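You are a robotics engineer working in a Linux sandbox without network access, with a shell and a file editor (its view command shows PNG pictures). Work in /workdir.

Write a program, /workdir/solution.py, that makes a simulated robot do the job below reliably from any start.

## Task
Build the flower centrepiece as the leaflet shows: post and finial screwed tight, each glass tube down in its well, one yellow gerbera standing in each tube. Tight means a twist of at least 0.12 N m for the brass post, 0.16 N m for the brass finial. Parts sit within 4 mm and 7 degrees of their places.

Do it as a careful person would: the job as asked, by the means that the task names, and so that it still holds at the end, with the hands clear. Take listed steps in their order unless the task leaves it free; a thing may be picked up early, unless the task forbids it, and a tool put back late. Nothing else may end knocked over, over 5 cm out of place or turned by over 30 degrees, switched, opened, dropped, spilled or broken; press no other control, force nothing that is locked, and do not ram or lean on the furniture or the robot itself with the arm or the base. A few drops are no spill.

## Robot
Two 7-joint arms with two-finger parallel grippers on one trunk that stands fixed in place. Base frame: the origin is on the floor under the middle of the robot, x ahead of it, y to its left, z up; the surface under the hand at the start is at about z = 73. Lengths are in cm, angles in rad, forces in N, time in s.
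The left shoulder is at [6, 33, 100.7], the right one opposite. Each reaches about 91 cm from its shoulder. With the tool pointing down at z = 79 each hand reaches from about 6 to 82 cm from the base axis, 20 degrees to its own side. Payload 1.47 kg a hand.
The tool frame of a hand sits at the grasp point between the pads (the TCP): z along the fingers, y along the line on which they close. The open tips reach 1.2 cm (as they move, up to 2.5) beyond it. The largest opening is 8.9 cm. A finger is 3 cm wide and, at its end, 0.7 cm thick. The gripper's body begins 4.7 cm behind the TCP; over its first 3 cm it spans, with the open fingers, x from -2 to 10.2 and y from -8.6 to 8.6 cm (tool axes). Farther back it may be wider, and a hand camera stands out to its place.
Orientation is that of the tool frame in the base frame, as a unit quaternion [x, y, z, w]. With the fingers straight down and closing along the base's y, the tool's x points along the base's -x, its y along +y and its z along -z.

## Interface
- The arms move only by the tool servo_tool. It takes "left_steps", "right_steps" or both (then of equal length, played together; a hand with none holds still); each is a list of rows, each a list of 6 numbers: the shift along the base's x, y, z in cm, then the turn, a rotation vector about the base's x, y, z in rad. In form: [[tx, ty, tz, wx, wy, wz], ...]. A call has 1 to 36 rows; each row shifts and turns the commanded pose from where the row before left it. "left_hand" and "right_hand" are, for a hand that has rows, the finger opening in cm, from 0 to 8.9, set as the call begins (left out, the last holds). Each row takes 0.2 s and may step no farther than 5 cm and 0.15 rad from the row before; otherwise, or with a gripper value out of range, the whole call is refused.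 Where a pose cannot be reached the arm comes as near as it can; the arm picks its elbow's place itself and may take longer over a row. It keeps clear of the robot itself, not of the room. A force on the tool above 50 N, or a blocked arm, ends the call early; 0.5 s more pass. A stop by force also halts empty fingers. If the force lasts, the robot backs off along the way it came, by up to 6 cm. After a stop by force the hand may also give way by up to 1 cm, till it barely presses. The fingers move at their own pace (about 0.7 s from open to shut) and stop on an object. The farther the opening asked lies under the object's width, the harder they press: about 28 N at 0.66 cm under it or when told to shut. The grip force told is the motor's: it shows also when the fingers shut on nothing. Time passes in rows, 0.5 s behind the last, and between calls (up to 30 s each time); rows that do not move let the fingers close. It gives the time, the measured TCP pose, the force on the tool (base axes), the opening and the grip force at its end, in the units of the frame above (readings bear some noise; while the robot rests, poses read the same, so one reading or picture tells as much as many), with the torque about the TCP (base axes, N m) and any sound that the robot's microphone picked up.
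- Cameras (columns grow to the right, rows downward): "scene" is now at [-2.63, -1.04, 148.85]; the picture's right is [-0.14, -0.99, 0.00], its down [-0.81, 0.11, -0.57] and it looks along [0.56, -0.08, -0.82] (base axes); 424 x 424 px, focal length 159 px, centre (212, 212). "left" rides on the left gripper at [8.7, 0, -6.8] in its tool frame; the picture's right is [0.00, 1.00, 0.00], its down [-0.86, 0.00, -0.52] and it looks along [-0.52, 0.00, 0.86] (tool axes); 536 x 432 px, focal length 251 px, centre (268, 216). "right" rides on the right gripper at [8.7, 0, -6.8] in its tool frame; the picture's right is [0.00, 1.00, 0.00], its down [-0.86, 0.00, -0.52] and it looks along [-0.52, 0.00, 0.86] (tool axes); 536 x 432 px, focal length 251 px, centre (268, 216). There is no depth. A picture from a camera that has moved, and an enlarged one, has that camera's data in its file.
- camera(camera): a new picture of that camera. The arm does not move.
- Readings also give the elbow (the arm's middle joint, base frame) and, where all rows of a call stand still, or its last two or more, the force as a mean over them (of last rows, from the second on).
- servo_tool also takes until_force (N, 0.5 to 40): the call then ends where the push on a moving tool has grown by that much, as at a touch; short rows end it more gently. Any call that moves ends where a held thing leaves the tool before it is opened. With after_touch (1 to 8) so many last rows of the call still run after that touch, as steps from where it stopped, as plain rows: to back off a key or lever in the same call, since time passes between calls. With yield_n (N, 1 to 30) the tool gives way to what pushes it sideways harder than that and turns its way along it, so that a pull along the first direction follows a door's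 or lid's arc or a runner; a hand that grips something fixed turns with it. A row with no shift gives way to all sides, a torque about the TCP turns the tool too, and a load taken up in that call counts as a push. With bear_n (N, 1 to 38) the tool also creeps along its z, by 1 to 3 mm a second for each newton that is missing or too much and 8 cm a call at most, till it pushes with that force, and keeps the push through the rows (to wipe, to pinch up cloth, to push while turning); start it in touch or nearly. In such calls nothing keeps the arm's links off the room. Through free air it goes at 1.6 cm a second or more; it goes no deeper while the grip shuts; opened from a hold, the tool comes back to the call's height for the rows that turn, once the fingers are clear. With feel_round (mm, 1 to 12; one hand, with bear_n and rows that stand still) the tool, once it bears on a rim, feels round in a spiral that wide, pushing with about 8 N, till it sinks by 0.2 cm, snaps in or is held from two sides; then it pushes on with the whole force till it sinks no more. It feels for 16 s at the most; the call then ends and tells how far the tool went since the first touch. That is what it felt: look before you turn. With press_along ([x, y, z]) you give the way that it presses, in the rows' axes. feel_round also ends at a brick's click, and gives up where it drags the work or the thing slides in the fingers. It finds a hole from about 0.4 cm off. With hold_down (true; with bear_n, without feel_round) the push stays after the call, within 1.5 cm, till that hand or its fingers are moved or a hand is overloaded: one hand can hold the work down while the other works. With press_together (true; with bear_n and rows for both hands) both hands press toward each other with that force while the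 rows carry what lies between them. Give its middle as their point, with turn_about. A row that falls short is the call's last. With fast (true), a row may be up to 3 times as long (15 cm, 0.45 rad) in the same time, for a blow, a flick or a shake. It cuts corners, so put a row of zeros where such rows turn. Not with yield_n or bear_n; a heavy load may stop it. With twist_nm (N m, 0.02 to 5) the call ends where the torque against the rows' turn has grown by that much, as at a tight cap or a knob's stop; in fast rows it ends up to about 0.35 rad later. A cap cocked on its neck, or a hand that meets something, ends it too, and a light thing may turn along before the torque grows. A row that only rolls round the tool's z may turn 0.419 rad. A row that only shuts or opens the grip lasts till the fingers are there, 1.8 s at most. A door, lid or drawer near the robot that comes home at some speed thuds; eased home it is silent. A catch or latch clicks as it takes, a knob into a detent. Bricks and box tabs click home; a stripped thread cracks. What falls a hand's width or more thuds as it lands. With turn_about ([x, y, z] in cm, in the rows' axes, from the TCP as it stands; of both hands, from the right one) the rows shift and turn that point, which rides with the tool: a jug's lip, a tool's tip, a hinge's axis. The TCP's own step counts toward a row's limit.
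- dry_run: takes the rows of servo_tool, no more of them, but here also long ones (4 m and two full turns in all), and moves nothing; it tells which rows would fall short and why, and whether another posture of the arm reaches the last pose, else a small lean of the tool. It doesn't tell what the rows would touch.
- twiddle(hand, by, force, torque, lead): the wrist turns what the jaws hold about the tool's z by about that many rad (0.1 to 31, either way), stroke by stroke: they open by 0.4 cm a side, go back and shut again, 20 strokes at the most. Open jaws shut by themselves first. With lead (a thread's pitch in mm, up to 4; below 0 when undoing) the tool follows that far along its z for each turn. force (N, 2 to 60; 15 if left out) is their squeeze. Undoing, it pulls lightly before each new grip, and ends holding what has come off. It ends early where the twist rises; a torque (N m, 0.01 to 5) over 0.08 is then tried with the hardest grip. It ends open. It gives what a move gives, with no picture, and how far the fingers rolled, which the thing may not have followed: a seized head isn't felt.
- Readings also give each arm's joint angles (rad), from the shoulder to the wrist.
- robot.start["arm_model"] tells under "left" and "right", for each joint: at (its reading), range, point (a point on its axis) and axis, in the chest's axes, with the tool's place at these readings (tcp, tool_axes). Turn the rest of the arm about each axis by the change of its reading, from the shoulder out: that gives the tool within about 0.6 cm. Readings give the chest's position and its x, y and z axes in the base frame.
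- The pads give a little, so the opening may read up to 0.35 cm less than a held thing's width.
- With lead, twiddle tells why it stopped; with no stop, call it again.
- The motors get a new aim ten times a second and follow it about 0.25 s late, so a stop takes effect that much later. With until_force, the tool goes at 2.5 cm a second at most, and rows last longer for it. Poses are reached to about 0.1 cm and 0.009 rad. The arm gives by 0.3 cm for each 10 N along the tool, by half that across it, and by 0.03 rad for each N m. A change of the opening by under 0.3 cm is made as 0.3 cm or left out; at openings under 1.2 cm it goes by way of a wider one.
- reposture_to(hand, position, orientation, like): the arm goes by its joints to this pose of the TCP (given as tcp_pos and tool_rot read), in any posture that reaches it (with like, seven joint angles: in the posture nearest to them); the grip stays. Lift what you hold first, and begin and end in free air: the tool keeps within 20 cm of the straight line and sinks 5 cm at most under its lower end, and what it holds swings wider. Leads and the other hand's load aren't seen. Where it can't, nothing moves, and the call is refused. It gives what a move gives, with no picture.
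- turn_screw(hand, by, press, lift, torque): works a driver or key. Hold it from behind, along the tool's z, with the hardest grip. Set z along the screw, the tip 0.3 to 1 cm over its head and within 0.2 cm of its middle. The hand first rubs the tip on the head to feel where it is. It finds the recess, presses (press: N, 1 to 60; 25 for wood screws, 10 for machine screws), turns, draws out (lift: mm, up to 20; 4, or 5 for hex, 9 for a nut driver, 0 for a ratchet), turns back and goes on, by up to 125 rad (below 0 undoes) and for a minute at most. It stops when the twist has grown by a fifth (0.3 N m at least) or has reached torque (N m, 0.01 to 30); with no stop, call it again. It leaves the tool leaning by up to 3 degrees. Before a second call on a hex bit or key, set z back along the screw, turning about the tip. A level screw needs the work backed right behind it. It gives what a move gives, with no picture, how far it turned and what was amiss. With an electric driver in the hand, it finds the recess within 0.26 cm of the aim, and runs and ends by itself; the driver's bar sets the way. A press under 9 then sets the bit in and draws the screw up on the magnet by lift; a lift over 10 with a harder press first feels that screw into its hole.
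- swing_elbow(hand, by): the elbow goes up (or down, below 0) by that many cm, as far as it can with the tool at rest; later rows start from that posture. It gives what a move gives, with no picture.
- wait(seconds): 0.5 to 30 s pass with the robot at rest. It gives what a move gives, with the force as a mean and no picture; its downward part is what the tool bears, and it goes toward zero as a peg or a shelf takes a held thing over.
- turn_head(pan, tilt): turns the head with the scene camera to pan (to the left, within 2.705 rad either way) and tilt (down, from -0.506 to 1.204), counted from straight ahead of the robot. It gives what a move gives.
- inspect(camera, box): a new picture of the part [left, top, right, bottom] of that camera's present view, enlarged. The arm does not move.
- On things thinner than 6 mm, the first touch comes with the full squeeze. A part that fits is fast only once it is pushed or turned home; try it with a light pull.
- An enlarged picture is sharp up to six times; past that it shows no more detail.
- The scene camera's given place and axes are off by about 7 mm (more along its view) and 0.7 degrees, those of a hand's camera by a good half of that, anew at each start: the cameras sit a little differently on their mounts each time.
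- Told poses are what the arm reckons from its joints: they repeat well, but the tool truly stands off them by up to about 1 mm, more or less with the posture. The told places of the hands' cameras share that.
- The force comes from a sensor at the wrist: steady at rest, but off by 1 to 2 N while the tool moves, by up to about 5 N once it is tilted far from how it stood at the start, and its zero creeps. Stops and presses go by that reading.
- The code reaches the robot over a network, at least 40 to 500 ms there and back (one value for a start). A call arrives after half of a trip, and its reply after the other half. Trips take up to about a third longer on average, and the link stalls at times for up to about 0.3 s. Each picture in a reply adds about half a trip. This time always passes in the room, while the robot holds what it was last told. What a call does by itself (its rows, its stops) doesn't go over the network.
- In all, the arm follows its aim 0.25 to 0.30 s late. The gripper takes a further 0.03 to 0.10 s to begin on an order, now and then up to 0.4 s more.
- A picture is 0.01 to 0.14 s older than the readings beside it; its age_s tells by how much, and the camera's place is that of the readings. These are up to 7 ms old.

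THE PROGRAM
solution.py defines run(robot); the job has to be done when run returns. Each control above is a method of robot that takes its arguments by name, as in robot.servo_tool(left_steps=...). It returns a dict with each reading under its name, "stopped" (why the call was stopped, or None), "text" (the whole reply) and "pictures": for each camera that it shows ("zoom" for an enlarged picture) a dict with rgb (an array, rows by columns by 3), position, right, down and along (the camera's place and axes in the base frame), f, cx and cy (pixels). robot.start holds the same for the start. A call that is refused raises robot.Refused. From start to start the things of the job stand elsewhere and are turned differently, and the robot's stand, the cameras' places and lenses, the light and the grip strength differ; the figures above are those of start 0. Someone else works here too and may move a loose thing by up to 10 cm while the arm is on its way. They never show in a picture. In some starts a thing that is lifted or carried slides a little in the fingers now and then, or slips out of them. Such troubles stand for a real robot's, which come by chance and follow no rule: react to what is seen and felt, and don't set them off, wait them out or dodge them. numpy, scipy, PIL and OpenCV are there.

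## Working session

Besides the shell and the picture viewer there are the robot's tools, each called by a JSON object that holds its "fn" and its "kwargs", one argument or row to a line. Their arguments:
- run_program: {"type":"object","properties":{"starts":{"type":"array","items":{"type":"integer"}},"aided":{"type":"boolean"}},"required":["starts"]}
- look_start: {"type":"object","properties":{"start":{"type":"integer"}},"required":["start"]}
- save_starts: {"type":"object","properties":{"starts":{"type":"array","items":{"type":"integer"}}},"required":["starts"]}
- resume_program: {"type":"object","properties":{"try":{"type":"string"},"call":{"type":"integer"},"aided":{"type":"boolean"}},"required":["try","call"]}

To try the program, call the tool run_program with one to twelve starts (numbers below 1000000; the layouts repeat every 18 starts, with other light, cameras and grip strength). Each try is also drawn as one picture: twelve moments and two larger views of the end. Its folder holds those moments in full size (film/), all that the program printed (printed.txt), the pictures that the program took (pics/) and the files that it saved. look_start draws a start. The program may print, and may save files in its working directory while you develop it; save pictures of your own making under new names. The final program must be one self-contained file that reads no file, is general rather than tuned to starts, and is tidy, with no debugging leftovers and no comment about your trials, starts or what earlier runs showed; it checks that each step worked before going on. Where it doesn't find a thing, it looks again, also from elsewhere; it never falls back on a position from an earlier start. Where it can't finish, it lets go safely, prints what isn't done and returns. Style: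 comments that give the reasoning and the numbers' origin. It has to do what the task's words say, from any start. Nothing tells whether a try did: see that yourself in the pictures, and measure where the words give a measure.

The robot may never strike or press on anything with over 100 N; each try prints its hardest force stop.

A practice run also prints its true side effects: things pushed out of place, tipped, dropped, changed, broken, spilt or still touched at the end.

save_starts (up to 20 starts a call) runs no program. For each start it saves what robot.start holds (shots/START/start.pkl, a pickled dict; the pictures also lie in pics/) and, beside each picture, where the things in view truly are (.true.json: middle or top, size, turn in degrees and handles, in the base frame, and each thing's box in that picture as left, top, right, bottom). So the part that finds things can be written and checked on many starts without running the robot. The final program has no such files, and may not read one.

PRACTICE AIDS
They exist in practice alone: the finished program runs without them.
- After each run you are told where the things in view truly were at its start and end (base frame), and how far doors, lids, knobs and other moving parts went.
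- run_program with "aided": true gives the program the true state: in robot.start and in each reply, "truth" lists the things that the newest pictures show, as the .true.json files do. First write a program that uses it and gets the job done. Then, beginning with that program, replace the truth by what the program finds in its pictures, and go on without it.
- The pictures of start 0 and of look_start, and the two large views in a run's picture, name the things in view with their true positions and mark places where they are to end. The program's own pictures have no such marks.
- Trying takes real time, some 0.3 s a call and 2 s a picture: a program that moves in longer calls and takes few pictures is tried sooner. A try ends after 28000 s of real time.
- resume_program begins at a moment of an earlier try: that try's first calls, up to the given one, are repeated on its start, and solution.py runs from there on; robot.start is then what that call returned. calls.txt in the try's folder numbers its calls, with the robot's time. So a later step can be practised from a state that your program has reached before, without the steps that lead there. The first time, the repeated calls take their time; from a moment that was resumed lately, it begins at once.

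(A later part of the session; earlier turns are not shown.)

```bash
cd /workdir && cat src/p5* src/p6*
```

```text
SEARCH_LOW, SEARCH_HIGH = (20.0, -75.0), (92.0, 50.0)  # the top that the hands can reach


def round_edges(plan, views, z, radius):
    """Per cell: how well the pictures show an edge running round it at this height and radius."""
    votes, seen = sum(np.array(ring_votes(plan, *edges(plan, view, z, 0.3), radius, 0.15)) for view in views)
    return votes / (seen + 0.5)


def find_foot(views, ring_z=FOOT_TOP, ring_r=WELL_R):
    """The foot: a big round edge with five small ones inside, its wells or the holder's rings."""
    plan = Plan(SEARCH_LOW, SEARCH_HIGH, 0.2)
    five, angle = five_fold(plan, round_edges(plan, views, ring_z, ring_r))
    # The foot scores 0.3 to 0.6 here, and nothing else above 0.2.
    for cell in plan.peaks(np.minimum(round_edges(plan, views, FOOT_TOP, FOOT_R), 2 * five), 0.2, FOOT_R):
        return Foot(plan.point(cell, TABLE), angle[cell])
    return None


def find_holder(views):
    """The loose holder: five dark rings on the table."""
    plan = Plan(SEARCH_LOW, SEARCH_HIGH, 0.2)
    five, angle = five_fold(plan, round_edges(plan, views, TABLE + RING_HEIGHT / 2, RING_OUT))
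    for cell in plan.peaks(five, 0.25, WELL_CIRCLE):  # it scores 0.5 to 0.6, and nothing else above 0.2
        holder = Holder(plan.point(cell, TABLE), angle[cell])
        holder, shares = refine(holder, best_views(views, holder.base))
        if np.median(shares) > 0.5:
            return holder
    return None


def find_standing_tubes(views):
    """Likely tubes with their scores, best first: dark rings that line up at the height of a rim."""
    plan = Plan(SEARCH_LOW, SEARCH_HIGH, 0.1)
    score = np.zeros(plan.x.shape)
    for z in (TABLE + TUBE_LENGTH, TABLE + TUBE_LENGTH + 0.5):  # on the table, or in the wooden stand
        total = weight = 0
        for view in views:
            votes, seen = ring_votes(plan, *dark_lines(plan, view, z), (TUBE_R + TUBE_BORE_R) / 2, 0.1)
            # A rim is dark only from above.  The root lets no single picture carry the vote.
            steep = np.clip((view.steepness(plan.x, plan.y, z) - 0.72) / 0.2, 0, 1)
            total, weight = total + steep * np.sqrt(np.maximum(votes * seen, 0)), weight + steep * seen
        score = np.maximum(score, (total / (weight + 0.35)) ** 2)
    return [(Tube(plan.point(cell, TABLE)), score[cell]) for cell in plan.peaks(score, 0.2, 2 * TUBE_R - 0.2)]


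def find_lying_tubes(views, see_through):
    """Likely lying tubes, best first: two faint parallel edges on a top that shows through."""
    plan = Plan(SEARCH_LOW, SEARCH_HIGH, 0.15)
    field = weight = 0
    for view in views:
        one, seen = edges(plan, view, TABLE + TUBE_R, 0.1)
        steep = np.clip(view.steepness(plan.x, plan.y, TABLE) - 0.7, 0, 1)
        field, weight = field + one * steep, weight + seen * steep
    field = field / (weight + 0.1)
    clear = see_through(plan)
    x, y = plan.offsets(TUBE_LENGTH / 2 + 0.5)
    score, angle = np.zeros(plan.x.shape), np.zeros(plan.x.shape)
    for turn in np.arange(0.0, 180.0, 6.0):
        cos, sin = heading(turn)[:2]
        along, across = x * cos + y * sin, y * cos - x * sin
        lengthwise = -(field * np.exp(-2j * np.radians(turn))).real
        quarters = [(np.abs(across - side) < 0.3) & (np.abs(along - end) < TUBE_LENGTH / 4)
                    for side in (-1.15, 1.15) for end in (-TUBE_LENGTH / 4, TUBE_LENGTH / 4)]
        inside = (np.abs(across) < 1.0) & (np.abs(along) < TUBE_LENGTH / 2 - 0.5)
        votes = np.array([correlate(lengthwise, quarter / quarter.sum()) for quarter in quarters])
        votes = (votes.min(0) + votes.mean(0)) / 2 * (votes.min(0) > 0.05) * correlate(clear, inside / inside.sum()) ** 3
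        angle[votes > score] = turn
        score = np.maximum(score, votes)
    return [(Tube(plan.point(cell, TABLE + TUBE_R) - TUBE_LENGTH / 2 * heading(angle[cell]), heading(angle[cell])),
             score[cell]) for cell in plan.peaks(score, 0.12, 4.0)]


def openness(tube, view):
    """How a lying tube's top end looks from along its axis: a dark ring, up to 1, is open; a dark disc, to -1, closed."""
    brightness = view.tones()[..., 2].copy()
    rings, discs = [], []
    for along, aside in itertools.product(np.arange(-0.8, 0.81, 0.1), np.arange(-0.15, 0.16, 0.05)):
        end = tube.at(TUBE_LENGTH + along) + aside * np.cross(UP, tube.axis)
        inside, wall, outside = (view.read(brightness, circle(end, radius, tube.axis))
                                 for radius in (TUBE_BORE_R - 0.3, (TUBE_BORE_R + TUBE_R) / 2, TUBE_R + 0.2))
        rings.append(np.mean(wall < np.minimum(inside, outside) - 0.15))
        discs.append(np.mean(inside < np.percentile(np.nan_to_num(outside), 70) - 0.4))
    note("end", max(rings).round(2), np.median(discs).round(2))
    return max(rings) - np.median(discs)


class Volume:
    """The space over the table, with the colours that the survey's pictures give each voxel.

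    A voxel that all pictures show as gold or green lies in a thing of that
    colour; one through which some picture shows the table is empty.
    """

    def __init__(self, views, table):
        self.plan = Plan(SEARCH_LOW, SEARCH_HIGH, 0.3)
        self.levels = np.arange(TABLE + 0.2, TABLE + 13.0, 0.4)
        counts = np.zeros((len(self.levels), *self.plan.x.shape, 4), np.float32)
        for view in views:
            tones = view.tones()
            bare = (np.linalg.norm(tones[..., :2] - table[:2], axis=-1) < 0.085) & (tones[..., 2] > table[2] - 0.9)
            masks = np.dstack([is_gold(tones), is_green(tones), bare, np.isfinite(tones[..., 0])]).astype(np.float32)
            for count, z in zip(counts, self.levels):
                count += np.nan_to_num(view.lay(masks, self.plan, z))
        gold, green, self.bare, self.seen = np.moveaxis(counts, -1, 0)
        self.gold = (gold > 0.7 * self.seen) & (self.seen > 1.5)
        self.green = (green > 0.55 * self.seen) & (self.seen > 1.5)

    def points(self, mask):
        level, row, column = np.nonzero(mask)
        return np.c_[self.plan.x[row, column], self.plan.y[row, column], self.levels[level]]

    def blobs(self, mask, highest, least):
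        """The points of each lump that begins below a height, if it has enough voxels."""
        labels, count = ndimage.label(ndimage.binary_dilation(mask), np.ones((3, 3, 3)))
        points = self.points(mask)
        lumps = (points[labels[mask] == label] for label in range(1, count + 1))
        return [lump for lump in lumps if len(lump) >= least and lump[:, 2].min() < highest]

    def see_through(self, plan):
        """Where, on a finer plan, nothing opaque lies on the table."""
        return (self.bare[0] > 0.15 * self.seen[0])[self.plan.index(np.dstack([plan.x, plan.y]))]

    def ground(self, things):
        """Maps of the bare table and of the height of all that is not one of these things."""
        plan = self.plan
        bare = self.bare[0] > 0.9
        heights = np.cumprod(self.bare < 0.9, axis=0).sum(0) * 0.4
        heights[heights > 12.5] = 27.0  # taller than the volume: as tall as a leaflet

        # The table reaches as far as its colour does.  What hides its far part is a leaflet,
        # which leans back by 36 degrees.
        body = ndimage.binary_opening(bare, np.ones((5, 5)))
        labels, _ = ndimage.label(body)
        body = labels == np.bincount(labels[body]).argmax()
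        across = body.sum(0) * plan.cell > 8.0
        near = np.percentile(np.where(body, plan.x, np.inf).min(0)[across], 20)
        on_table = (plan.x > near + 0.6) & ndimage.binary_erosion(across, iterations=3)[None]
        far = np.where(body, plan.x, -np.inf).max(0)
        heights = np.where(plan.x > far, np.minimum((plan.x - far) * 1.4, 27.0), heights) * on_table
        for thing in things:
            footprint = np.ones(plan.x.shape, bool)
            points = thing.surface()
            footprint[plan.index(points[points[:, 2] < TABLE + 2.2])] = False
            heights[ndimage.distance_transform_edt(footprint) * plan.cell < 1.0] = 0.0
        return bare & on_table, ndimage.grey_opening(heights, (3, 3))


def principal(points):
    """The middle of a lump, its long direction, and its extent along that."""
    centre = points.mean(0)
    direction = np.linalg.svd(points - centre, full_matrices=False)[2][0]
    along = (points - centre) @ direction
    return centre + direction * (along.max() + along.min()) / 2, direction, float(np.ptp(along))


def along_line(points, origin, direction, width):
    """Those of the points that lie near a line and within a flower's length of its origin, and how far along."""
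    along = (points - origin) @ direction
    near = (np.linalg.norm(points - origin - along[:, None] * direction, axis=1) < width) & (np.abs(along) < HEAD_AT)
    return points[near], along[near]


def find_flowers(views, volume):
    """The lying flowers: straight green lumps that point at a gold one, the head."""
    flowers, green, gold = [], volume.points(volume.green), volume.points(volume.gold)
    for lump in sorted(volume.blobs(volume.green, TABLE + 5, 30), key=len, reverse=True):
        centre, direction, length = principal(lump)
        if length < 3.0 or any(len(along_line(lump, one.middle, one.axis, 0.7)[0]) > len(lump) / 2 for one in flowers):
            continue
        # Where a stem crosses its rest, the wood dims its green and cuts the lump in two.
        centre, direction, length = principal(along_line(green, centre, direction, 0.9)[0])
        petals = along_line(gold, centre, direction, 2.0)[1]
        petals = petals[(np.abs(petals) > length / 2 - 2.0) & (np.abs(petals) < HEAD_AT + 2.0 - length / 2)]
        if length < 6.0 or len(petals) < 20:
            continue
        axis = direction * np.sign(np.median(petals))
        guess = Flower(centre + direction * np.median(petals) - HEAD_AT * axis, axis)
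        flower, shares = refine(guess, best_views(views, centre), (1.0, 0.6, 0.3, 0.15), [1.0, 1.0, 0.5, 0.2, 0.1])
        if shares[0] > 0.4:
            flowers.append(flower)
    return flowers


def has_flower(tube, views):
    """Whether petals spread over a tube.  Glare can bleach their redness, so only their yellowness counts."""
    head = tube.at(TUBE_FLOOR + HEAD_AT + 0.4)
    disc = np.concatenate([circle(head, radius) for radius in (1.0, 1.6, 2.2)])
    tones = np.array([view.read(view.tones(), disc) for view in best_views(views, head, 3)]).reshape(-1, 3)
    tones = tones[np.isfinite(tones[:, 0])]
    note("head", len(tones), np.mean((tones[:, 1] > 0.4) & (tones[:, 0] > -0.15)).round(2))
    return len(tones) > 0 and np.mean((tones[:, 1] > 0.4) & (tones[:, 0] > -0.15)) > 0.55


def finial_attitudes(spot):
    """The ways a finial can rest: upright, on its head, on its band, or on the band's edge and one of its ends."""
    axes = [heading(way) * np.cos(rise) + UP * np.sin(rise)
            for rise in np.radians([0.0, 21.0, -44.0]) for way in np.arange(0.0, 360.0, 30.0)]
    return [Finial.resting(spot, axis) for axis in [UP, -UP] + axes]


def best_fit(guesses, views):
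    """The one of these guesses that the pictures bear out best, refined, and its share of matched outline."""
    best = (None, 0.0)
    for guess in guesses:
        thing, shares = refine(guess, views)
        best = max(best, (thing, shares.mean()), key=lambda fitted: fitted[1])
        if best[1] > 0.9:
            break
    return best


def find_brass(views, volume, flowers, foot):
    """The loose post and finial, each as the gold lump and attitude that fits it best."""
    best = {}
    for lump in volume.blobs(volume.gold, TABLE + 3.5, 60):
        centre, direction, length = principal(lump * [1, 1, 0])
        if length > 10.0 or apart(centre, foot.base) < 1.0 or any(apart(centre, one.at(HEAD_AT)) < 1.5 for one in flowers):
            continue
        floor = FOOT_TOP if apart(centre, foot.base) < FOOT_R else TABLE
        spot = at_height(lump.mean(0), floor)
        if length > 4.2:
            guesses = [Post(spot + POST_R * UP - way * POST_BODY / 2, way) for way in (direction, -direction)]
        else:
            guesses = [Post(spot)] + finial_attitudes(spot)[:14]
        thing, share = best_fit(guesses, best_views(views, spot))
        if share > best.get(thing and thing.name, (0.45, None))[0]:
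            best[thing.name] = (share, thing)
    return {name: thing for name, (_, thing) in best.items()}



# A grip: the point at a height on the thing's axis lies at a depth past the TCP, and by the offset toward the
# camera.  The turn is the hand's yaw, counted from the axis if the thing lies.  The fingers come down at the opening.
Grip = collections.namedtuple("Grip", "height depth turn lean roll opening offset", defaults=[0.0])

MARGIN = 0.35  # the least room that the hand keeps; close looks place things to about 0.1 cm
AMPLE = 1.5  # more room than this is no gain


def opening_for(part):
    return 2 * part.radius + 2.0


def grip_pose(thing, grip):
    yaw = grip.turn + (0.0 if thing.upright else bearing(thing.axis))
    pose = pose_at(thing.at(grip.height), wrap(yaw), grip.lean, grip.roll)
    return shifted(pose, -tool_axes(*pose[3:]) @ [grip.offset, 0.0, grip.depth])


def hand_room(pose, gap, obstacles):
    """How far the hand stays from the obstacles, and all but its finger tips from the table."""
    local = (obstacles - pose[:3]) @ tool_axes(*pose[3:])
    boxes = hand_boxes(gap)
    low, high = boxes[:, 0::2], boxes[:, 1::2]
    local = local[((local > low.min(0) - AMPLE) & (local < high.max(0) + AMPLE)).all(1)][:, None]
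    room = np.linalg.norm(np.maximum(np.maximum(low - local, local - high), 0), axis=-1).min(initial=AMPLE)
    return min(room, hand_corners(pose, gap)[32:, 2].min() - TABLE)


class Load:
    """A thing as it sits in the fingers, which centre it between them."""

    def __init__(self, thing, pose, grip):
        axes = tool_axes(*pose[3:])
        self.thing, self.taken_at, self.grip = thing, pose, grip
        self.base = (thing.base - pose[:3]) @ axes * [1, 0, 1]
        self.axis = unit(thing.axis @ axes * [1, 0, 1])
        self.points = (thing.surface() - pose[:3]) @ axes

    def surface(self, pose):
        return pose[:3] + self.points @ tool_axes(*pose[3:]).T

    def at(self, pose):
        """The thing where it is with the hand at this pose."""
        axes = tool_axes(*pose[3:])
        if isinstance(self.thing, Holder):
            return Holder(pose[:3] + axes @ self.base, self.thing.angle + pose[3] - self.taken_at[3])
        return type(self.thing)(pose[:3] + axes @ self.base, axes @ self.axis)

    def standing(self, base, yaw):
        """The pose of the hand at which the thing stands upright on this point."""
        lean = np.degrees(np.arctan2(self.axis[0], -self.axis[2]))
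        return pose_at(base - tool_axes(yaw, lean) @ self.base, wrap(yaw), lean)

    def lying(self, spot, yaw):
        """The pose of the hand at which the thing lies with its middle over this spot."""
        lean = np.degrees(np.arctan(self.axis[2] / self.axis[0]))
        middle = tool_axes(yaw, lean) @ (self.base + self.axis * self.thing.length / 2)
        return pose_at(at_height(spot, TABLE + self.thing.radius) - middle, wrap(yaw), lean)


class Scene:
    """What stands where, and how a hand gets about in it."""

    def __init__(self):
        self.foot = None
        self.loose = []  # the parts that lie about
        self.stacked = 0  # how many of post, holder and finial are on the foot
        self.fast = 0  # how many of them are screwed or clamped tight
        self.tubes, self.flowers = set(), set()  # the wells that hold one
        self.clutter = np.zeros((0, 3))  # points on everything else
        self.bare = np.zeros((0, 3))  # points on the bare table

    def of_kind(self, kind):
        return [thing for thing in self.loose if isinstance(thing, kind)]

    def built(self):
        """The centrepiece as far as it is built."""
        foot = self.foot
        if foot is None:
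            return []
        stack = [Post(at_height(foot.base, FOOT_TOP)), self.stacked > 1 and foot.holder(),
                 Finial(at_height(foot.base, HUB_TOP))]
        return ([foot] + stack[:self.stacked] + [foot.tube(index) for index in self.tubes]
                + [foot.flower(index) for index in self.flowers])

    def obstacles(self, without=()):
        things = [thing for thing in self.loose + self.built() if thing not in without]
        return np.concatenate([self.clutter] + [thing.surface() for thing in things])

    def ceiling(self):
        """The height above which neither a part nor the centrepiece is in the way."""
        return 2.0 + (WELL_BOTTOM + TUBE_FLOOR + FLOWER_LENGTH if self.flowers else HUB_TOP + FINIAL_HEIGHT)

    def way(self, arm, goal, gap, obstacles, load=None, start=None):
        """A way to a pose: straight up, across above everything, and straight down.

        start is a pose with its joints, if not the present ones.  Returns the
        three waypoints and the joints at the last, or None if there is no way.
        """
        start, joints = start or (arm.pose, arm.joints)
        tree = KDTree(obstacles) if len(obstacles) else None
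        turn = wrap(goal[3] - start[3])
        for turn in (turn, turn - np.copysign(360.0, turn)):  # the short way round may run the wrist to its stop
            goal = np.r_[goal[:3], start[3] + turn, goal[4:]]
            sweep = [start] + between(start, goal, np.inf, 30.0)
            hang = max(pose[2] - hand_corners(pose, gap)[:, 2].min() for pose in sweep)
            if load:
                hang = max([hang] + [pose[2] - load.surface(pose)[:, 2].min() for pose in sweep])
            for level in self.ceiling() + hang + np.array([0.0, 12.0]):
                up, over = (shifted(pose, max(level - pose[2], 0.0) * UP) for pose in (start, goal))
                across, down = between(up, over, 2.5, 4.0), between(over, goal, 2.0)
                track = arm.chain.follow(joints, between(start, up, 2.5) + across + down)
                if track is None:
                    break
                if any(hand_room(pose, gap, obstacles) < MARGIN for pose in down):
                    return None
                links = np.concatenate([arm.chain.links(joints) for joints in track[::2] + track[-1:]])
                if links[:, 2].min() < TABLE + LINK_R + 1.0 or (tree and tree.query(links)[0].min() < LINK_R + 1.0):
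                    break
                if all(hand_room(pose, gap, obstacles) > 1.0
                       and not (load and tree and tree.query(load.surface(pose))[0].min() < 1.0) for pose in across):
                    return [up, over, goal], track[-1]
        return None

    def ways(self, arm, goals, gap, obstacles, load=None, start=None, tries=20):
        """The ways to those of the (cost, pose, label) goals that have one, roomiest and cheapest first."""
        rooms = [hand_room(pose, gap, obstacles) for _, pose, _ in goals]
        ranked = sorted((cost - rooms[index] + 3.0 * sum(alike(pose, other) for other in arm.shunned), index)
                        for index, (cost, pose, _) in enumerate(goals) if rooms[index] > MARGIN)
        for _, index in ranked[:tries]:
            _, pose, label = goals[index]
            way = self.way(arm, pose, gap, obstacles, load, start)
            if way:
                yield way[0], way[1], label

    def choose_grip(self, arm, thing, grips, places, obstacles):
        """The best of the (cost, grip) pairs with which the thing can be taken and brought to one of its places."""
        opening = opening_for(thing)
        goals = [(cost, grip_pose(thing, grip), grip) for cost, grip in grips]
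        for way, joints, grip in self.ways(arm, goals, opening, obstacles, tries=60):
            load = Load(thing, way[-1], grip)
            if next(self.ways(arm, places(load), opening, obstacles, load, (way[-1], joints)), None):
                return grip
        return None

    def spots(self, arm, without, least):
        """(Cost, point) pairs of bare places with at least this much room: open and handy ones are cheap."""
        room = KDTree(self.obstacles([without])[:, :2]).query(self.bare[:, :2])[0]
        reach = np.linalg.norm(self.bare[:, :2] - arm.shoulder[:2], axis=1)
        cost = np.where(room > least, 0.15 * np.maximum(10.0 - room, 0) + 0.06 * np.maximum(np.abs(reach - 45) - 10, 0), np.inf)
        cost += 0.005 * np.linalg.norm(self.bare - without.middle, axis=1)
        spots = []
        while np.isfinite(cost.min(initial=np.inf)) and len(spots) < 12:
            spots.append((cost.min(), self.bare[cost.argmin()]))
            cost[np.linalg.norm(self.bare - spots[-1][1], axis=1) < 4.0] = np.inf
        return spots


def low_grip(thing, height, turn, lean, offset=0.0, clear=0.25):
    """A grip on a fallen thing, as deep as leaves the tips' lower edge just clear of what it lies on."""
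    cos, sin = np.cos(np.radians(lean)), np.sin(np.radians(lean))
    room = thing.at(height)[2] - thing.lowest() - clear - 1.6 * abs(sin) - offset * sin
    return Grip(height, 2.45 - room / cos, turn, lean, 0.0, opening_for(thing), offset)


def fallen_finial_grips(finial, to_stand):
    """Grips on its band with a corner of the pads, from which the hand can turn it upright, or else level."""
    rise = (90.0 if to_stand else 0.0) - np.degrees(np.arcsin(finial.axis[2]))
    on_its_head = finial.axis[2] < -0.9
    grips = []
    for turn in np.arange(0.0, 360.0, 30.0) if on_its_head else (0.0, 180.0):
        for lean in np.arange(-35.0, 66.0, 5.0):
            # Near the table the camera bounds the lean one way, and the wrist the other.
            ends = [lean + rise, lean - rise] if on_its_head else [lean + rise * np.cos(np.radians(turn))]
            offset = -0.55 if lean > 0 else 0.7 if on_its_head else 0.15
            grips += [(max(abs(lean - 10), abs(end - 10)) / 40, low_grip(finial, FINIAL_BAND, turn, lean, offset))
                      for end in ends if -38.0 < end < 63.0]
    return grips


def grips_for(thing, to_stand=False):
    """The (cost, grip) pairs that suit a thing as it stands or lies."""
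    opening = opening_for(thing)
    if isinstance(thing, Flower):
        # The stem is best held above the part that goes into the tube.  The more the hand leans over the
        # head, the lower it must hold the stem to clear the petals, and the farther the flower has to slide.
        holds = [(0.0, 11.9, 18.0), (0.1, 12.1, 9.0), (0.2, 12.3, 0.0), (1.0, 11.0, 27.0), (1.4, 10.0, 34.0)]
        holds += [(cost, height, lean) for cost, height in ((1.5, 10.0), (2.0, 8.5)) for lean in (0.0, 9.0, 18.0, 27.0)]
        return [(cost + abs(roll) / 30 + turn / 400, Grip(height, 1.6, turn, lean if turn else -lean, roll, opening))
                for cost, height, lean in holds for turn in (0.0, 180.0) for roll in (0.0, -12.0, 12.0, -22.0, 22.0)]
    if thing.upright:
        # The finger tips end a little above what lies round the part once it is in its place.
        tips = {"post": 3.0, "holder": RING_HEIGHT + 0.2, "finial": 1.1, "tube": TUBE_LENGTH - 2.4}[thing.name]
        leans = (0.0, 6.0) if isinstance(thing, Holder) else (0.0, 10.0, 20.0, 30.0)
        return [(abs(turn) / 400 + lean / 25, Grip(tips + 1.6 * np.sin(np.radians(lean)), 2.45, turn, lean, 0.0, opening))
                for turn in np.arange(-165.0, 166.0, 15.0) for lean in leans]
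    if isinstance(thing, Finial):
        return fallen_finial_grips(thing, to_stand)
    if to_stand:
        # The hand leans over the top end, so that it leans as far the other way once the thing stands.
        heights = (3.0, 2.2) if isinstance(thing, Post) else (6.5, 5.0)
        choices = [(cost + index / 5, height, turn, lean) for index, height in enumerate(heights)
                   for cost, turn, lean in ((0.0, 180.0, 45.0), (0.1, 180.0, 55.0), (0.2, 180.0, 35.0), (0.5, 180.0, 65.0),
                                            (0.5, 0.0, -35.0), (0.6, 0.0, -25.0), (0.8, 0.0, -15.0))]
    else:
        middle = POST_BODY / 2 if isinstance(thing, Post) else thing.length / 2
        choices = [(abs(lean) / 60 + abs(shift) / 5, middle + shift + np.cos(np.radians(turn)) * lean / 30, turn, lean)
                   for turn in (0.0, 180.0) for lean in (0.0, 15.0, -15.0, 30.0, 45.0) for shift in (0.0, -1.2, 1.2)]
    return [(cost + extra, low_grip(thing, *choice, clear=clear))
            for cost, *choice in choices for extra, clear in ((0.0, 0.25), (2.0, 0.55))]
```

```bash
cd /workdir && cat src/p7*
```

```text
HOME = {"left": (40.0, 39.6, 108.0), "right": (40.0, -39.6, 108.0)}  # high over the table's two ends
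HOME_JOINTS = [0.0, -0.5, 0.0, 1.9, 0.0, 1.2, 0.0]  # elbow up, every joint far from its stops
SURVEY_X = (36.0, 53.0, 70.0)
SURVEY_Y = {"right": (-52.0, -33.0, -14.0), "left": (43.0, 24.0, 5.0)}
SURVEY_HEIGHT = 39.0  # keeps the finger tips above the leaflet


class Worker:
    """The two arms in the scene: getting about, looking, taking and setting down."""

    def __init__(self, robot):
        self.robot, self.scene = robot, Scene()
        self.left, self.right = Arm(robot, "left"), Arm(robot, "right")
        self.calibrated = False
        self.table = None  # its tones
        self.surveys = 0

    def home(self, arm):
        if apart(arm.pose, HOME[arm.side]) < 0.5 and arm.pose[2] > HOME[arm.side][2] - 0.5:
            return
        arm.move(shifted(arm.pose, max(HOME[arm.side][2] - arm.pose[2], 0.0) * UP))
        arm.update(self.robot.reposture_to(hand=arm.side, position=list(HOME[arm.side]), like=HOME_JOINTS,
                                         orientation=list(Rotation.from_matrix(tool_axes(0, 0)).as_quat())))
        arm.rebase()

    def obstacles(self, arm, without=()):
        other = self.left if arm is self.right else self.right
        return np.concatenate([self.scene.obstacles(without), other.surface()])

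    def travel(self, arm, goals, opening=None, without=(), legs=3):
        """Go to the best of the (cost, pose, label) goals, or with two legs to above it; returns its pose and label."""
        gap = arm.load.grip.opening if arm.load else opening or arm.gap
        for _ in range(2):
            for way, _, label in self.scene.ways(arm, goals, gap, self.obstacles(arm, without), arm.load):
                arm.goal = way[-1]
                for leg, pose in enumerate(way[:legs]):
                    if np.abs(pose - arm.pose).max() > 0.01:
                        arm.go(pose, step=3.0 if arm.load else 4.0, opening=opening if leg else None)
                return way[-1], label
            self.home(arm)  # its posture may be what stands in the way
        raise Setback(f"the {arm.side} hand finds no clear way")

    def look(self, arm, target, radius, leans=(CAMERA_TILT,), yaws=None):
        """An enlarged picture of a point, by default from above, and with nothing in the line of sight if that can be."""
        if yaws is None:
            yaws, leans = bearing(target - arm.shoulder) + np.array([0.0, -35.0, 35.0, -70.0, 70.0]), (*leans, 42.0)
        others, goals = self.scene.obstacles(), []
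        tree = KDTree(others[np.linalg.norm(others - target, axis=1) > 4.0])
        for (rank, lean), yaw, back in itertools.product(enumerate(leans), yaws, (0.0, 6.0)):
            distance = max(22.0, 2.9 * radius) + back
            ray = target - np.arange(4.0, distance)[:, None] * (tool_axes(yaw, lean) @ CAMERA_AXES[2])
            cost = rank + abs(wrap(yaw - yaws[0], 180.0)) / 90 + back / 5 + 0.9 * (tree.query(ray)[0].min() < 1.3)
            goals.append((cost, viewpoint(target, distance, yaw, lean), None))
        self.travel(arm, goals, OPEN)
        return arm.photo(target, radius)

    def overview(self, arm):
        """Pictures of this hand's half of the table.  Each new survey takes them from other places."""
        shift = [0.0, -5.0, 4.0][self.surveys % 3]
        views = []
        for column, y in enumerate(SURVEY_Y[arm.side]):
            for x in SURVEY_X[::(-1) ** column]:
                pose = viewpoint(np.array([x - abs(shift) / 2, y + shift, TABLE]), SURVEY_HEIGHT, 0.0)
                if arm.chain.follow(arm.joints, between(arm.pose, pose, 3.0)):
                    arm.go(pose, opening=OPEN)
                    views.append(arm.photo())
        self.home(arm)
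        return views

    def calibrate(self, arm, views, viewpoints, foot_known):
        """Find how the camera sits on its mount: it must show the same foot from every side."""
        foot = self.scene.foot
        top = at_height(foot.base, FOOT_TOP)
        views = [view for view in views if view.arm is arm and view.steepness(*top) > 0.8 and view.shows(top)]
        for distance, yaw, lean in viewpoints:
            with contextlib.suppress(Setback):  # not every place is within reach
                self.travel(arm, [(0.0, viewpoint(top, distance, yaw, lean), None)], OPEN)
                views.append(arm.photo(top, FOOT_R + 1.5))
        self.home(arm)
        # The mount is off by about 0.4 cm and 0.4 degrees.
        spread = np.r_[np.array(foot.freedom()) * (0.02 if foot_known else 1.0), [0.6] * 3, [0.012] * 3]
        values, shares = fit(views, lambda trial: foot.varied(trial).shape(), np.zeros(len(spread)), spread,
                             (1.6, 0.8, 0.4, 0.2, 0.15), calibrate=True)
        note("calibrate", arm.side, len(views), values.round(3), shares.mean(1).round(2))
        if len(views) < 2 or shares.mean(1).min() < 0.3:
            arm.mount = np.zeros(6)
            raise Setback(f"the {arm.side} camera's pictures of the foot do not agree")
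        self.scene.foot = foot.varied(values)
        marble = np.nanmedian(np.concatenate([view.read(view.smooth() - QUIET, circle(top, 3.2)) for view in views]), axis=0)
        arm.white = (arm.white * marble / marble.mean()).astype(np.float32)

    def survey(self):
        """Look over the whole table and note where everything is."""
        scene = self.scene
        views = self.overview(self.right) + self.overview(self.left)
        self.surveys += 1
        if self.calibrated:
            self.follow_foot(views)
        else:
            # Till they are calibrated, the two cameras may disagree by over a centimetre.
            scene.foot = (find_foot([view for view in views if view.arm is self.right])
                          or find_foot([view for view in views if view.arm is self.left]))
            if scene.foot is None:
                raise Setback("the foot is not to be seen")
            self.calibrate(self.right, views, ((40, 0, 31), (26, 0, 31), (27, 80, 0), (27, -80, 0), (27, 0, 0)), False)
            toward = bearing(scene.foot.base - self.left.shoulder)
            self.calibrate(self.left, views, ((38, toward, 40), (27, toward, 40), (28, toward + 30, 55), (26, toward - 40, 45),
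                                              (27, toward, 15)), True)
            self.calibrated = True
            ring = circle(scene.foot.base, FOOT_R + 2.5)
            self.table = np.nanmedian(np.concatenate([view.read(view.tones(), ring) for view in best_views(views, scene.foot.base)]), axis=0)

        volume = Volume(views, self.table)
        flowers = find_flowers(views, volume)
        brass = find_brass(views, volume, flowers, scene.foot)
        parts = [brass.get("post"), find_holder(views), brass.get("finial")]
        # A part that lies about has come off the stack.
        scene.stacked = next((index for index in range(scene.fast, scene.stacked) if parts[index]), scene.stacked)
        if scene.stacked < 2:
            scene.foot.twist = None
        scene.loose = flowers + [thing for thing in parts[scene.stacked:] if thing]
        if scene.fast == 3:
            self.see_wells(views)
        standing = [tube for tube, _ in find_standing_tubes(views) if self.is_free(tube)]
        missing = 5 - len(scene.tubes)
        self.map_clutter(volume, standing[:missing])
        for tube in standing[:missing + 2]:
            if len(scene.of_kind(Tube)) < missing:
                self.confirm(tube)
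        if len(scene.of_kind(Tube)) < missing:
            for tube in [tube for tube, _ in find_lying_tubes(views, volume.see_through) if self.is_free(tube)][:missing + 2]:
                if len(scene.of_kind(Tube)) < missing:
                    self.confirm(tube)
        self.map_clutter(volume)
        note("survey", [(thing.name, thing.middle.round(1), thing.upright) for thing in scene.loose])

    def follow_foot(self, views):
        """Find the foot again in a survey's pictures, keeping the wells' numbers."""
        foot = self.scene.foot
        found = find_foot(views) if self.scene.stacked < 2 else find_foot(views, POST_TOP + RING_HEIGHT, RING_OUT)
        if found:  # flowers may hide too much of it
            foot = Foot(found.base, foot.angle + wrap(found.angle - foot.angle, 72.0), foot.twist)
        self.scene.foot = refine(foot, best_views(views, foot.base))[0]

    def see_wells(self, views):
        """Find which tubes hold a flower, and whether a well that was thought empty holds a tube."""
        scene = self.scene
        scene.flowers = {well for well in scene.tubes if has_flower(scene.foot.tube(well), views)}
        for well in set(range(5)) - scene.tubes:
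            # Only from the side does a tube's rim stand clear of the holder's ring.
            scene.tubes.add(well)
            self.see_tube(well, self.look(self.right, *scene.foot.tube(well).sight(), leans=(0.0, 60.0)))

    def see_tube(self, well, view):
        """Check that a tube is down in this well.  One that stands too high counts as loose, to be put in anew."""
        place = self.scene.foot.tube(well)
        tube, shares = refine(place, [view])
        note("tube in well", well, (tube.at(TUBE_LENGTH) - place.at(TUBE_LENGTH)).round(2), shares.round(2))
        if shares.mean() < 0.5 or tube.base[2] > WELL_BOTTOM + 0.45:
            self.scene.tubes.remove(well)
            if shares.mean() >= 0.5:
                self.scene.loose.append(tube)

    def is_free(self, tube):
        """Whether no known thing takes up the place of this supposed tube."""
        points = np.concatenate([thing.surface() for thing in self.scene.loose + self.scene.built()])
        inside = np.linspace(tube.at(1.0), tube.at(TUBE_LENGTH - 1.0), 9)
        if tube.upright:  # from above, the holder's rings and the wells look much like a tube's rim
            return (apart(tube.base, self.scene.foot.base) > FOOT_R
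                    and KDTree(points[:, :2]).query(tube.base[:2])[0] > 1.0
                    and all(apart(tube.base, ring) > RING_OUT for holder in self.scene.of_kind(Holder) for ring in holder.places(0.0)))
        return KDTree(points).query(inside)[0].min() > 0.9

    def confirm(self, tube):
        """Take a supposed tube into the scene if close looks bear it out."""
        arm = self.left if tube.middle[1] > 15.0 else self.right
        try:
            tube, shares = refine(tube, [self.look(arm, *tube.sight())])
        except Setback:
            return
        note("confirm", tube.base.round(2), tube.upright, shares.round(2))
        if tube.upright:
            if shares.mean() > 0.7:  # a tube's rim matches by 0.85 and more, a socket of the stand by 0.5
                self.scene.loose.append(tube)
        elif shares.mean() > 0.45:
            ends = [tube, tube.end_for_end()]
            scores = [self.see_end(arm, one) for one in ends]
            note("ends", tube.middle.round(1), tube.axis.round(2), scores)
            if np.ptp(scores) > 0.35:
                self.scene.loose.append(ends[int(np.argmax(scores))])

    def see_end(self, arm, tube):
        """How open a lying tube's top end looks; undecided if the camera does not get there."""
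        yaws = bearing(tube.axis) + np.array([0.0, -20.0, 20.0])
        for yaws, leans in ((yaws, (-12.0, -2.0)), (yaws + 180.0, (72.0,))):
            with contextlib.suppress(Setback):
                return openness(tube, self.look(arm, tube.at(TUBE_LENGTH), 3.0, leans, yaws))
        return 0.0

    def examine(self, finial):
        """Find from above and from the side which way up the finial is."""
        views = [self.look(self.right, *finial.sight(), leans) for leans in ((CAMERA_TILT,), (0.0, 60.0))]
        found, share = best_fit(finial_attitudes(at_height(finial.middle, finial.lowest())), views)
        note("examine", found and found.middle.round(2), found and found.axis.round(2), round(share, 2))
        if share < 0.5:
            raise Setback("the finial is not where it was")
        self.scene.loose[self.scene.loose.index(finial)] = found

    def map_clutter(self, volume, others=()):
        scene, plan = self.scene, volume.plan
        bare, heights = volume.ground(scene.loose + scene.built() + list(others))
        heights = ndimage.maximum_filter(heights, 2)
        points = np.dstack([plan.x, plan.y, TABLE + heights])[::3, ::3]
        scene.clutter = points[heights[::3, ::3] > 0]
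        inner = ndimage.distance_transform_edt(ndimage.binary_closing(bare, iterations=2)) * plan.cell
        scene.bare = points[(inner[::3, ::3] > 3.5) & (heights[::3, ::3] == 0)]

    def see(self, thing, views):
        """Bring the scene up to date with the newest of these pictures of a loose thing."""
        found = refine(thing, views, (0.8, 0.4, 0.2, 0.12))[0]
        shares = refine(found, views[-1:], ())[1]
        note("see", thing.name, found.base.round(2), found.axis.round(3), getattr(found, "angle", ""), shares.round(2))
        if shares.mean() < 0.4:
            raise Setback(f"the {thing.name} is not where it was")
        self.scene.loose[self.scene.loose.index(thing)] = found
        return found

    def see_foot(self, arm, view=None):
        foot = self.scene.foot
        view = view or arm.photo(at_height(foot.base, FOOT_TOP + 2.0), FOOT_R + 2.5)
        found, shares = refine(foot, [view], (0.8, 0.4, 0.2, 0.12))
        note("foot", found.base.round(2), round(found.angle, 1), found.twist, shares.round(2))
        if np.sort(shares)[-4:].mean() < 0.4:  # the hand's load and the tubes hide many of the edges
            raise Setback("the foot is not where it was")
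        self.scene.foot = found
        return view

    def take(self, arm, thing, places, to_stand=False):
        """Take a thing so that it can be brought to one of its places.  Returns False if no grip allows that."""
        scene = self.scene
        if not grips_for(thing, to_stand):
            return False
        target, radius = thing.sight()
        views = [self.look(arm, target, radius, (CAMERA_TILT,) if thing.upright else (13.0, CAMERA_TILT))]
        thing = self.see(thing, views)
        for _ in range(2):
            grip = scene.choose_grip(arm, thing, grips_for(thing, to_stand), places, self.obstacles(arm, [thing]))
            if grip:
                break
            self.home(arm)
        else:
            return False
        note("grip", thing.name, np.round(grip, 2))

        # Look once more from just above it: it may have been moved while the hand came.
        pose, _ = self.travel(arm, [(0.0, grip_pose(thing, grip), None)], grip.opening, [thing], legs=2)
        rise = max(4.0, thing.surface()[:, 2].max() + 1.5 - hand_corners(pose, grip.opening)[:, 2].min())
        arm.go(shifted(pose, rise * UP), opening=grip.opening)
        thing = self.see(thing, views + [arm.photo(target, radius)])
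        pose = arm.unwrapped(grip_pose(thing, grip))
        arm.go(shifted(pose, (rise - 1.0) * UP))
        arm.go(shifted(pose, 0.8 * UP), until_force=6.0)
        arm.settle()
        arm.go(pose, step=0.4, until_force=6.0)
        gap = arm.grip(0.0)
        note("gripped", gap, arm.tcp - pose[:3], arm.force)
        if not -0.45 < gap - 2 * thing.radius < 0.2:
            arm.grip(grip.opening)
            raise Setback(f"the fingers did not close on the {thing.name}")
        scene.loose.remove(thing)
        arm.load = Load(thing, arm.measured(), grip)
        return True

    def let_go(self, arm):
        opening, arm.load = arm.load.grip.opening, None
        arm.grip(opening)

    def set_down(self, arm, goals):
        """Lower the load on the table at the best of these goals, till it touches."""
        pose, _ = self.travel(arm, goals, legs=2)
        arm.go(shifted(pose, 3.0 * UP))
        stopped = arm.move(shifted(pose, -1.5 * UP), step=0.4, until_force=3.0)
        note("set down", stopped, arm.tcp - pose[:3], arm.force)
        arm.check_load()
        thing = arm.load.at(pose)
        self.let_go(arm)
        self.scene.loose.append(thing)
        arm.rise(6.0)

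    def standing_places(self, arm, load):
        return [(cost + abs(yaw) / 300, load.standing(spot, yaw), None)
                for cost, spot in self.scene.spots(arm, load.thing, 4.0) for yaw in np.arange(-160.0, 161.0, 20.0)]

    def shift(self, arm, thing, places, to_stand=False):
        """Move a thing to another place on the table; returns False if it can't be taken."""
        if not self.take(arm, thing, places, to_stand):
            return False
        self.set_down(arm, places(arm.load))
        return True

    def stand(self, arm, thing):
        """Stand a thing upright on an open spot."""
        return self.shift(arm, thing, lambda load: self.standing_places(arm, load), not thing.upright)

    def lay_open(self, arm, thing):
        """Lay a thing where a leaning hand has the room to take it and stand it up."""
        scene, obstacles = self.scene, self.obstacles(arm, [thing])

        def can_stand(spot, way):
            laid = thing.resting(spot, heading(way))
            grips = [(cost, grip) for cost, grip in grips_for(laid, True)
                     if hand_room(grip_pose(laid, grip), grip.opening, obstacles) > 2 * MARGIN]
            return grips and scene.choose_grip(arm, laid, grips, lambda load: [
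                (0.0, load.standing(spot, way + turn), None) for turn in np.arange(0.0, 360.0, 30.0)], obstacles)

        self.home(arm)
        choices = ((cost, spot, bearing(arm.shoulder - spot) + turn) for cost, spot in scene.spots(
            arm, thing, thing.length / 2 + 1.5) for turn in (-70.0, 70.0, -35.0, 35.0, 0.0, -110.0, 110.0))
        # A round thing rolls a little when it is let go, so the choice has to hold to either side.
        choices = list(itertools.islice((one for one in choices if can_stand(one[1], one[2] - 10.0)
                                         and can_stand(one[1], one[2] + 10.0)), 8))
        return bool(choices) and self.shift(arm, thing, lambda load: [
            (cost, load.lying(spot, way if load.axis[0] > 0 else way + 180.0), None) for cost, spot, way in choices])

    def in_order(self, kind):
        """The loose things of a kind, those nearest the foot first: they would be the most in the way later."""
        foot = self.scene.foot
        things = self.scene.of_kind(kind)
        if not things:
            raise Setback(f"no loose {kind.name} is to be seen")
        if kind is Flower:  # what counts is the room beyond the head, which the camera needs
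            return sorted(things, key=lambda flower: apart(flower.at(HEAD_AT + 5.0), foot.base))
        return sorted(things, key=lambda thing: (not thing.upright, apart(thing.base, foot.base)))

    def fetch(self, arm, kind, places):
        """Take a part for one of its places, first standing it up or clearing the room round it if need be."""
        for _ in range(8):
            if kind is Finial:
                self.examine(self.in_order(kind)[0])
            if any(self.take(arm, thing, places) for thing in self.in_order(kind) if thing.upright or kind is Flower):
                return
            if kind is not Flower and not self.in_order(kind)[-1].upright:
                if self.stand(arm, self.in_order(kind)[-1]) or self.lay_open(arm, self.in_order(kind)[-1]):
                    continue
            middle = self.in_order(kind)[-1].middle
            near = [tube for tube in self.scene.of_kind(Tube) if tube.upright and 0.0 < apart(tube.base, middle) < 14.0]
            if not any(self.stand(arm, tube) for tube in sorted(near, key=lambda tube: apart(tube.base, middle))):
                break
        raise Setback(f"there is no room to take the {kind.name}")
```

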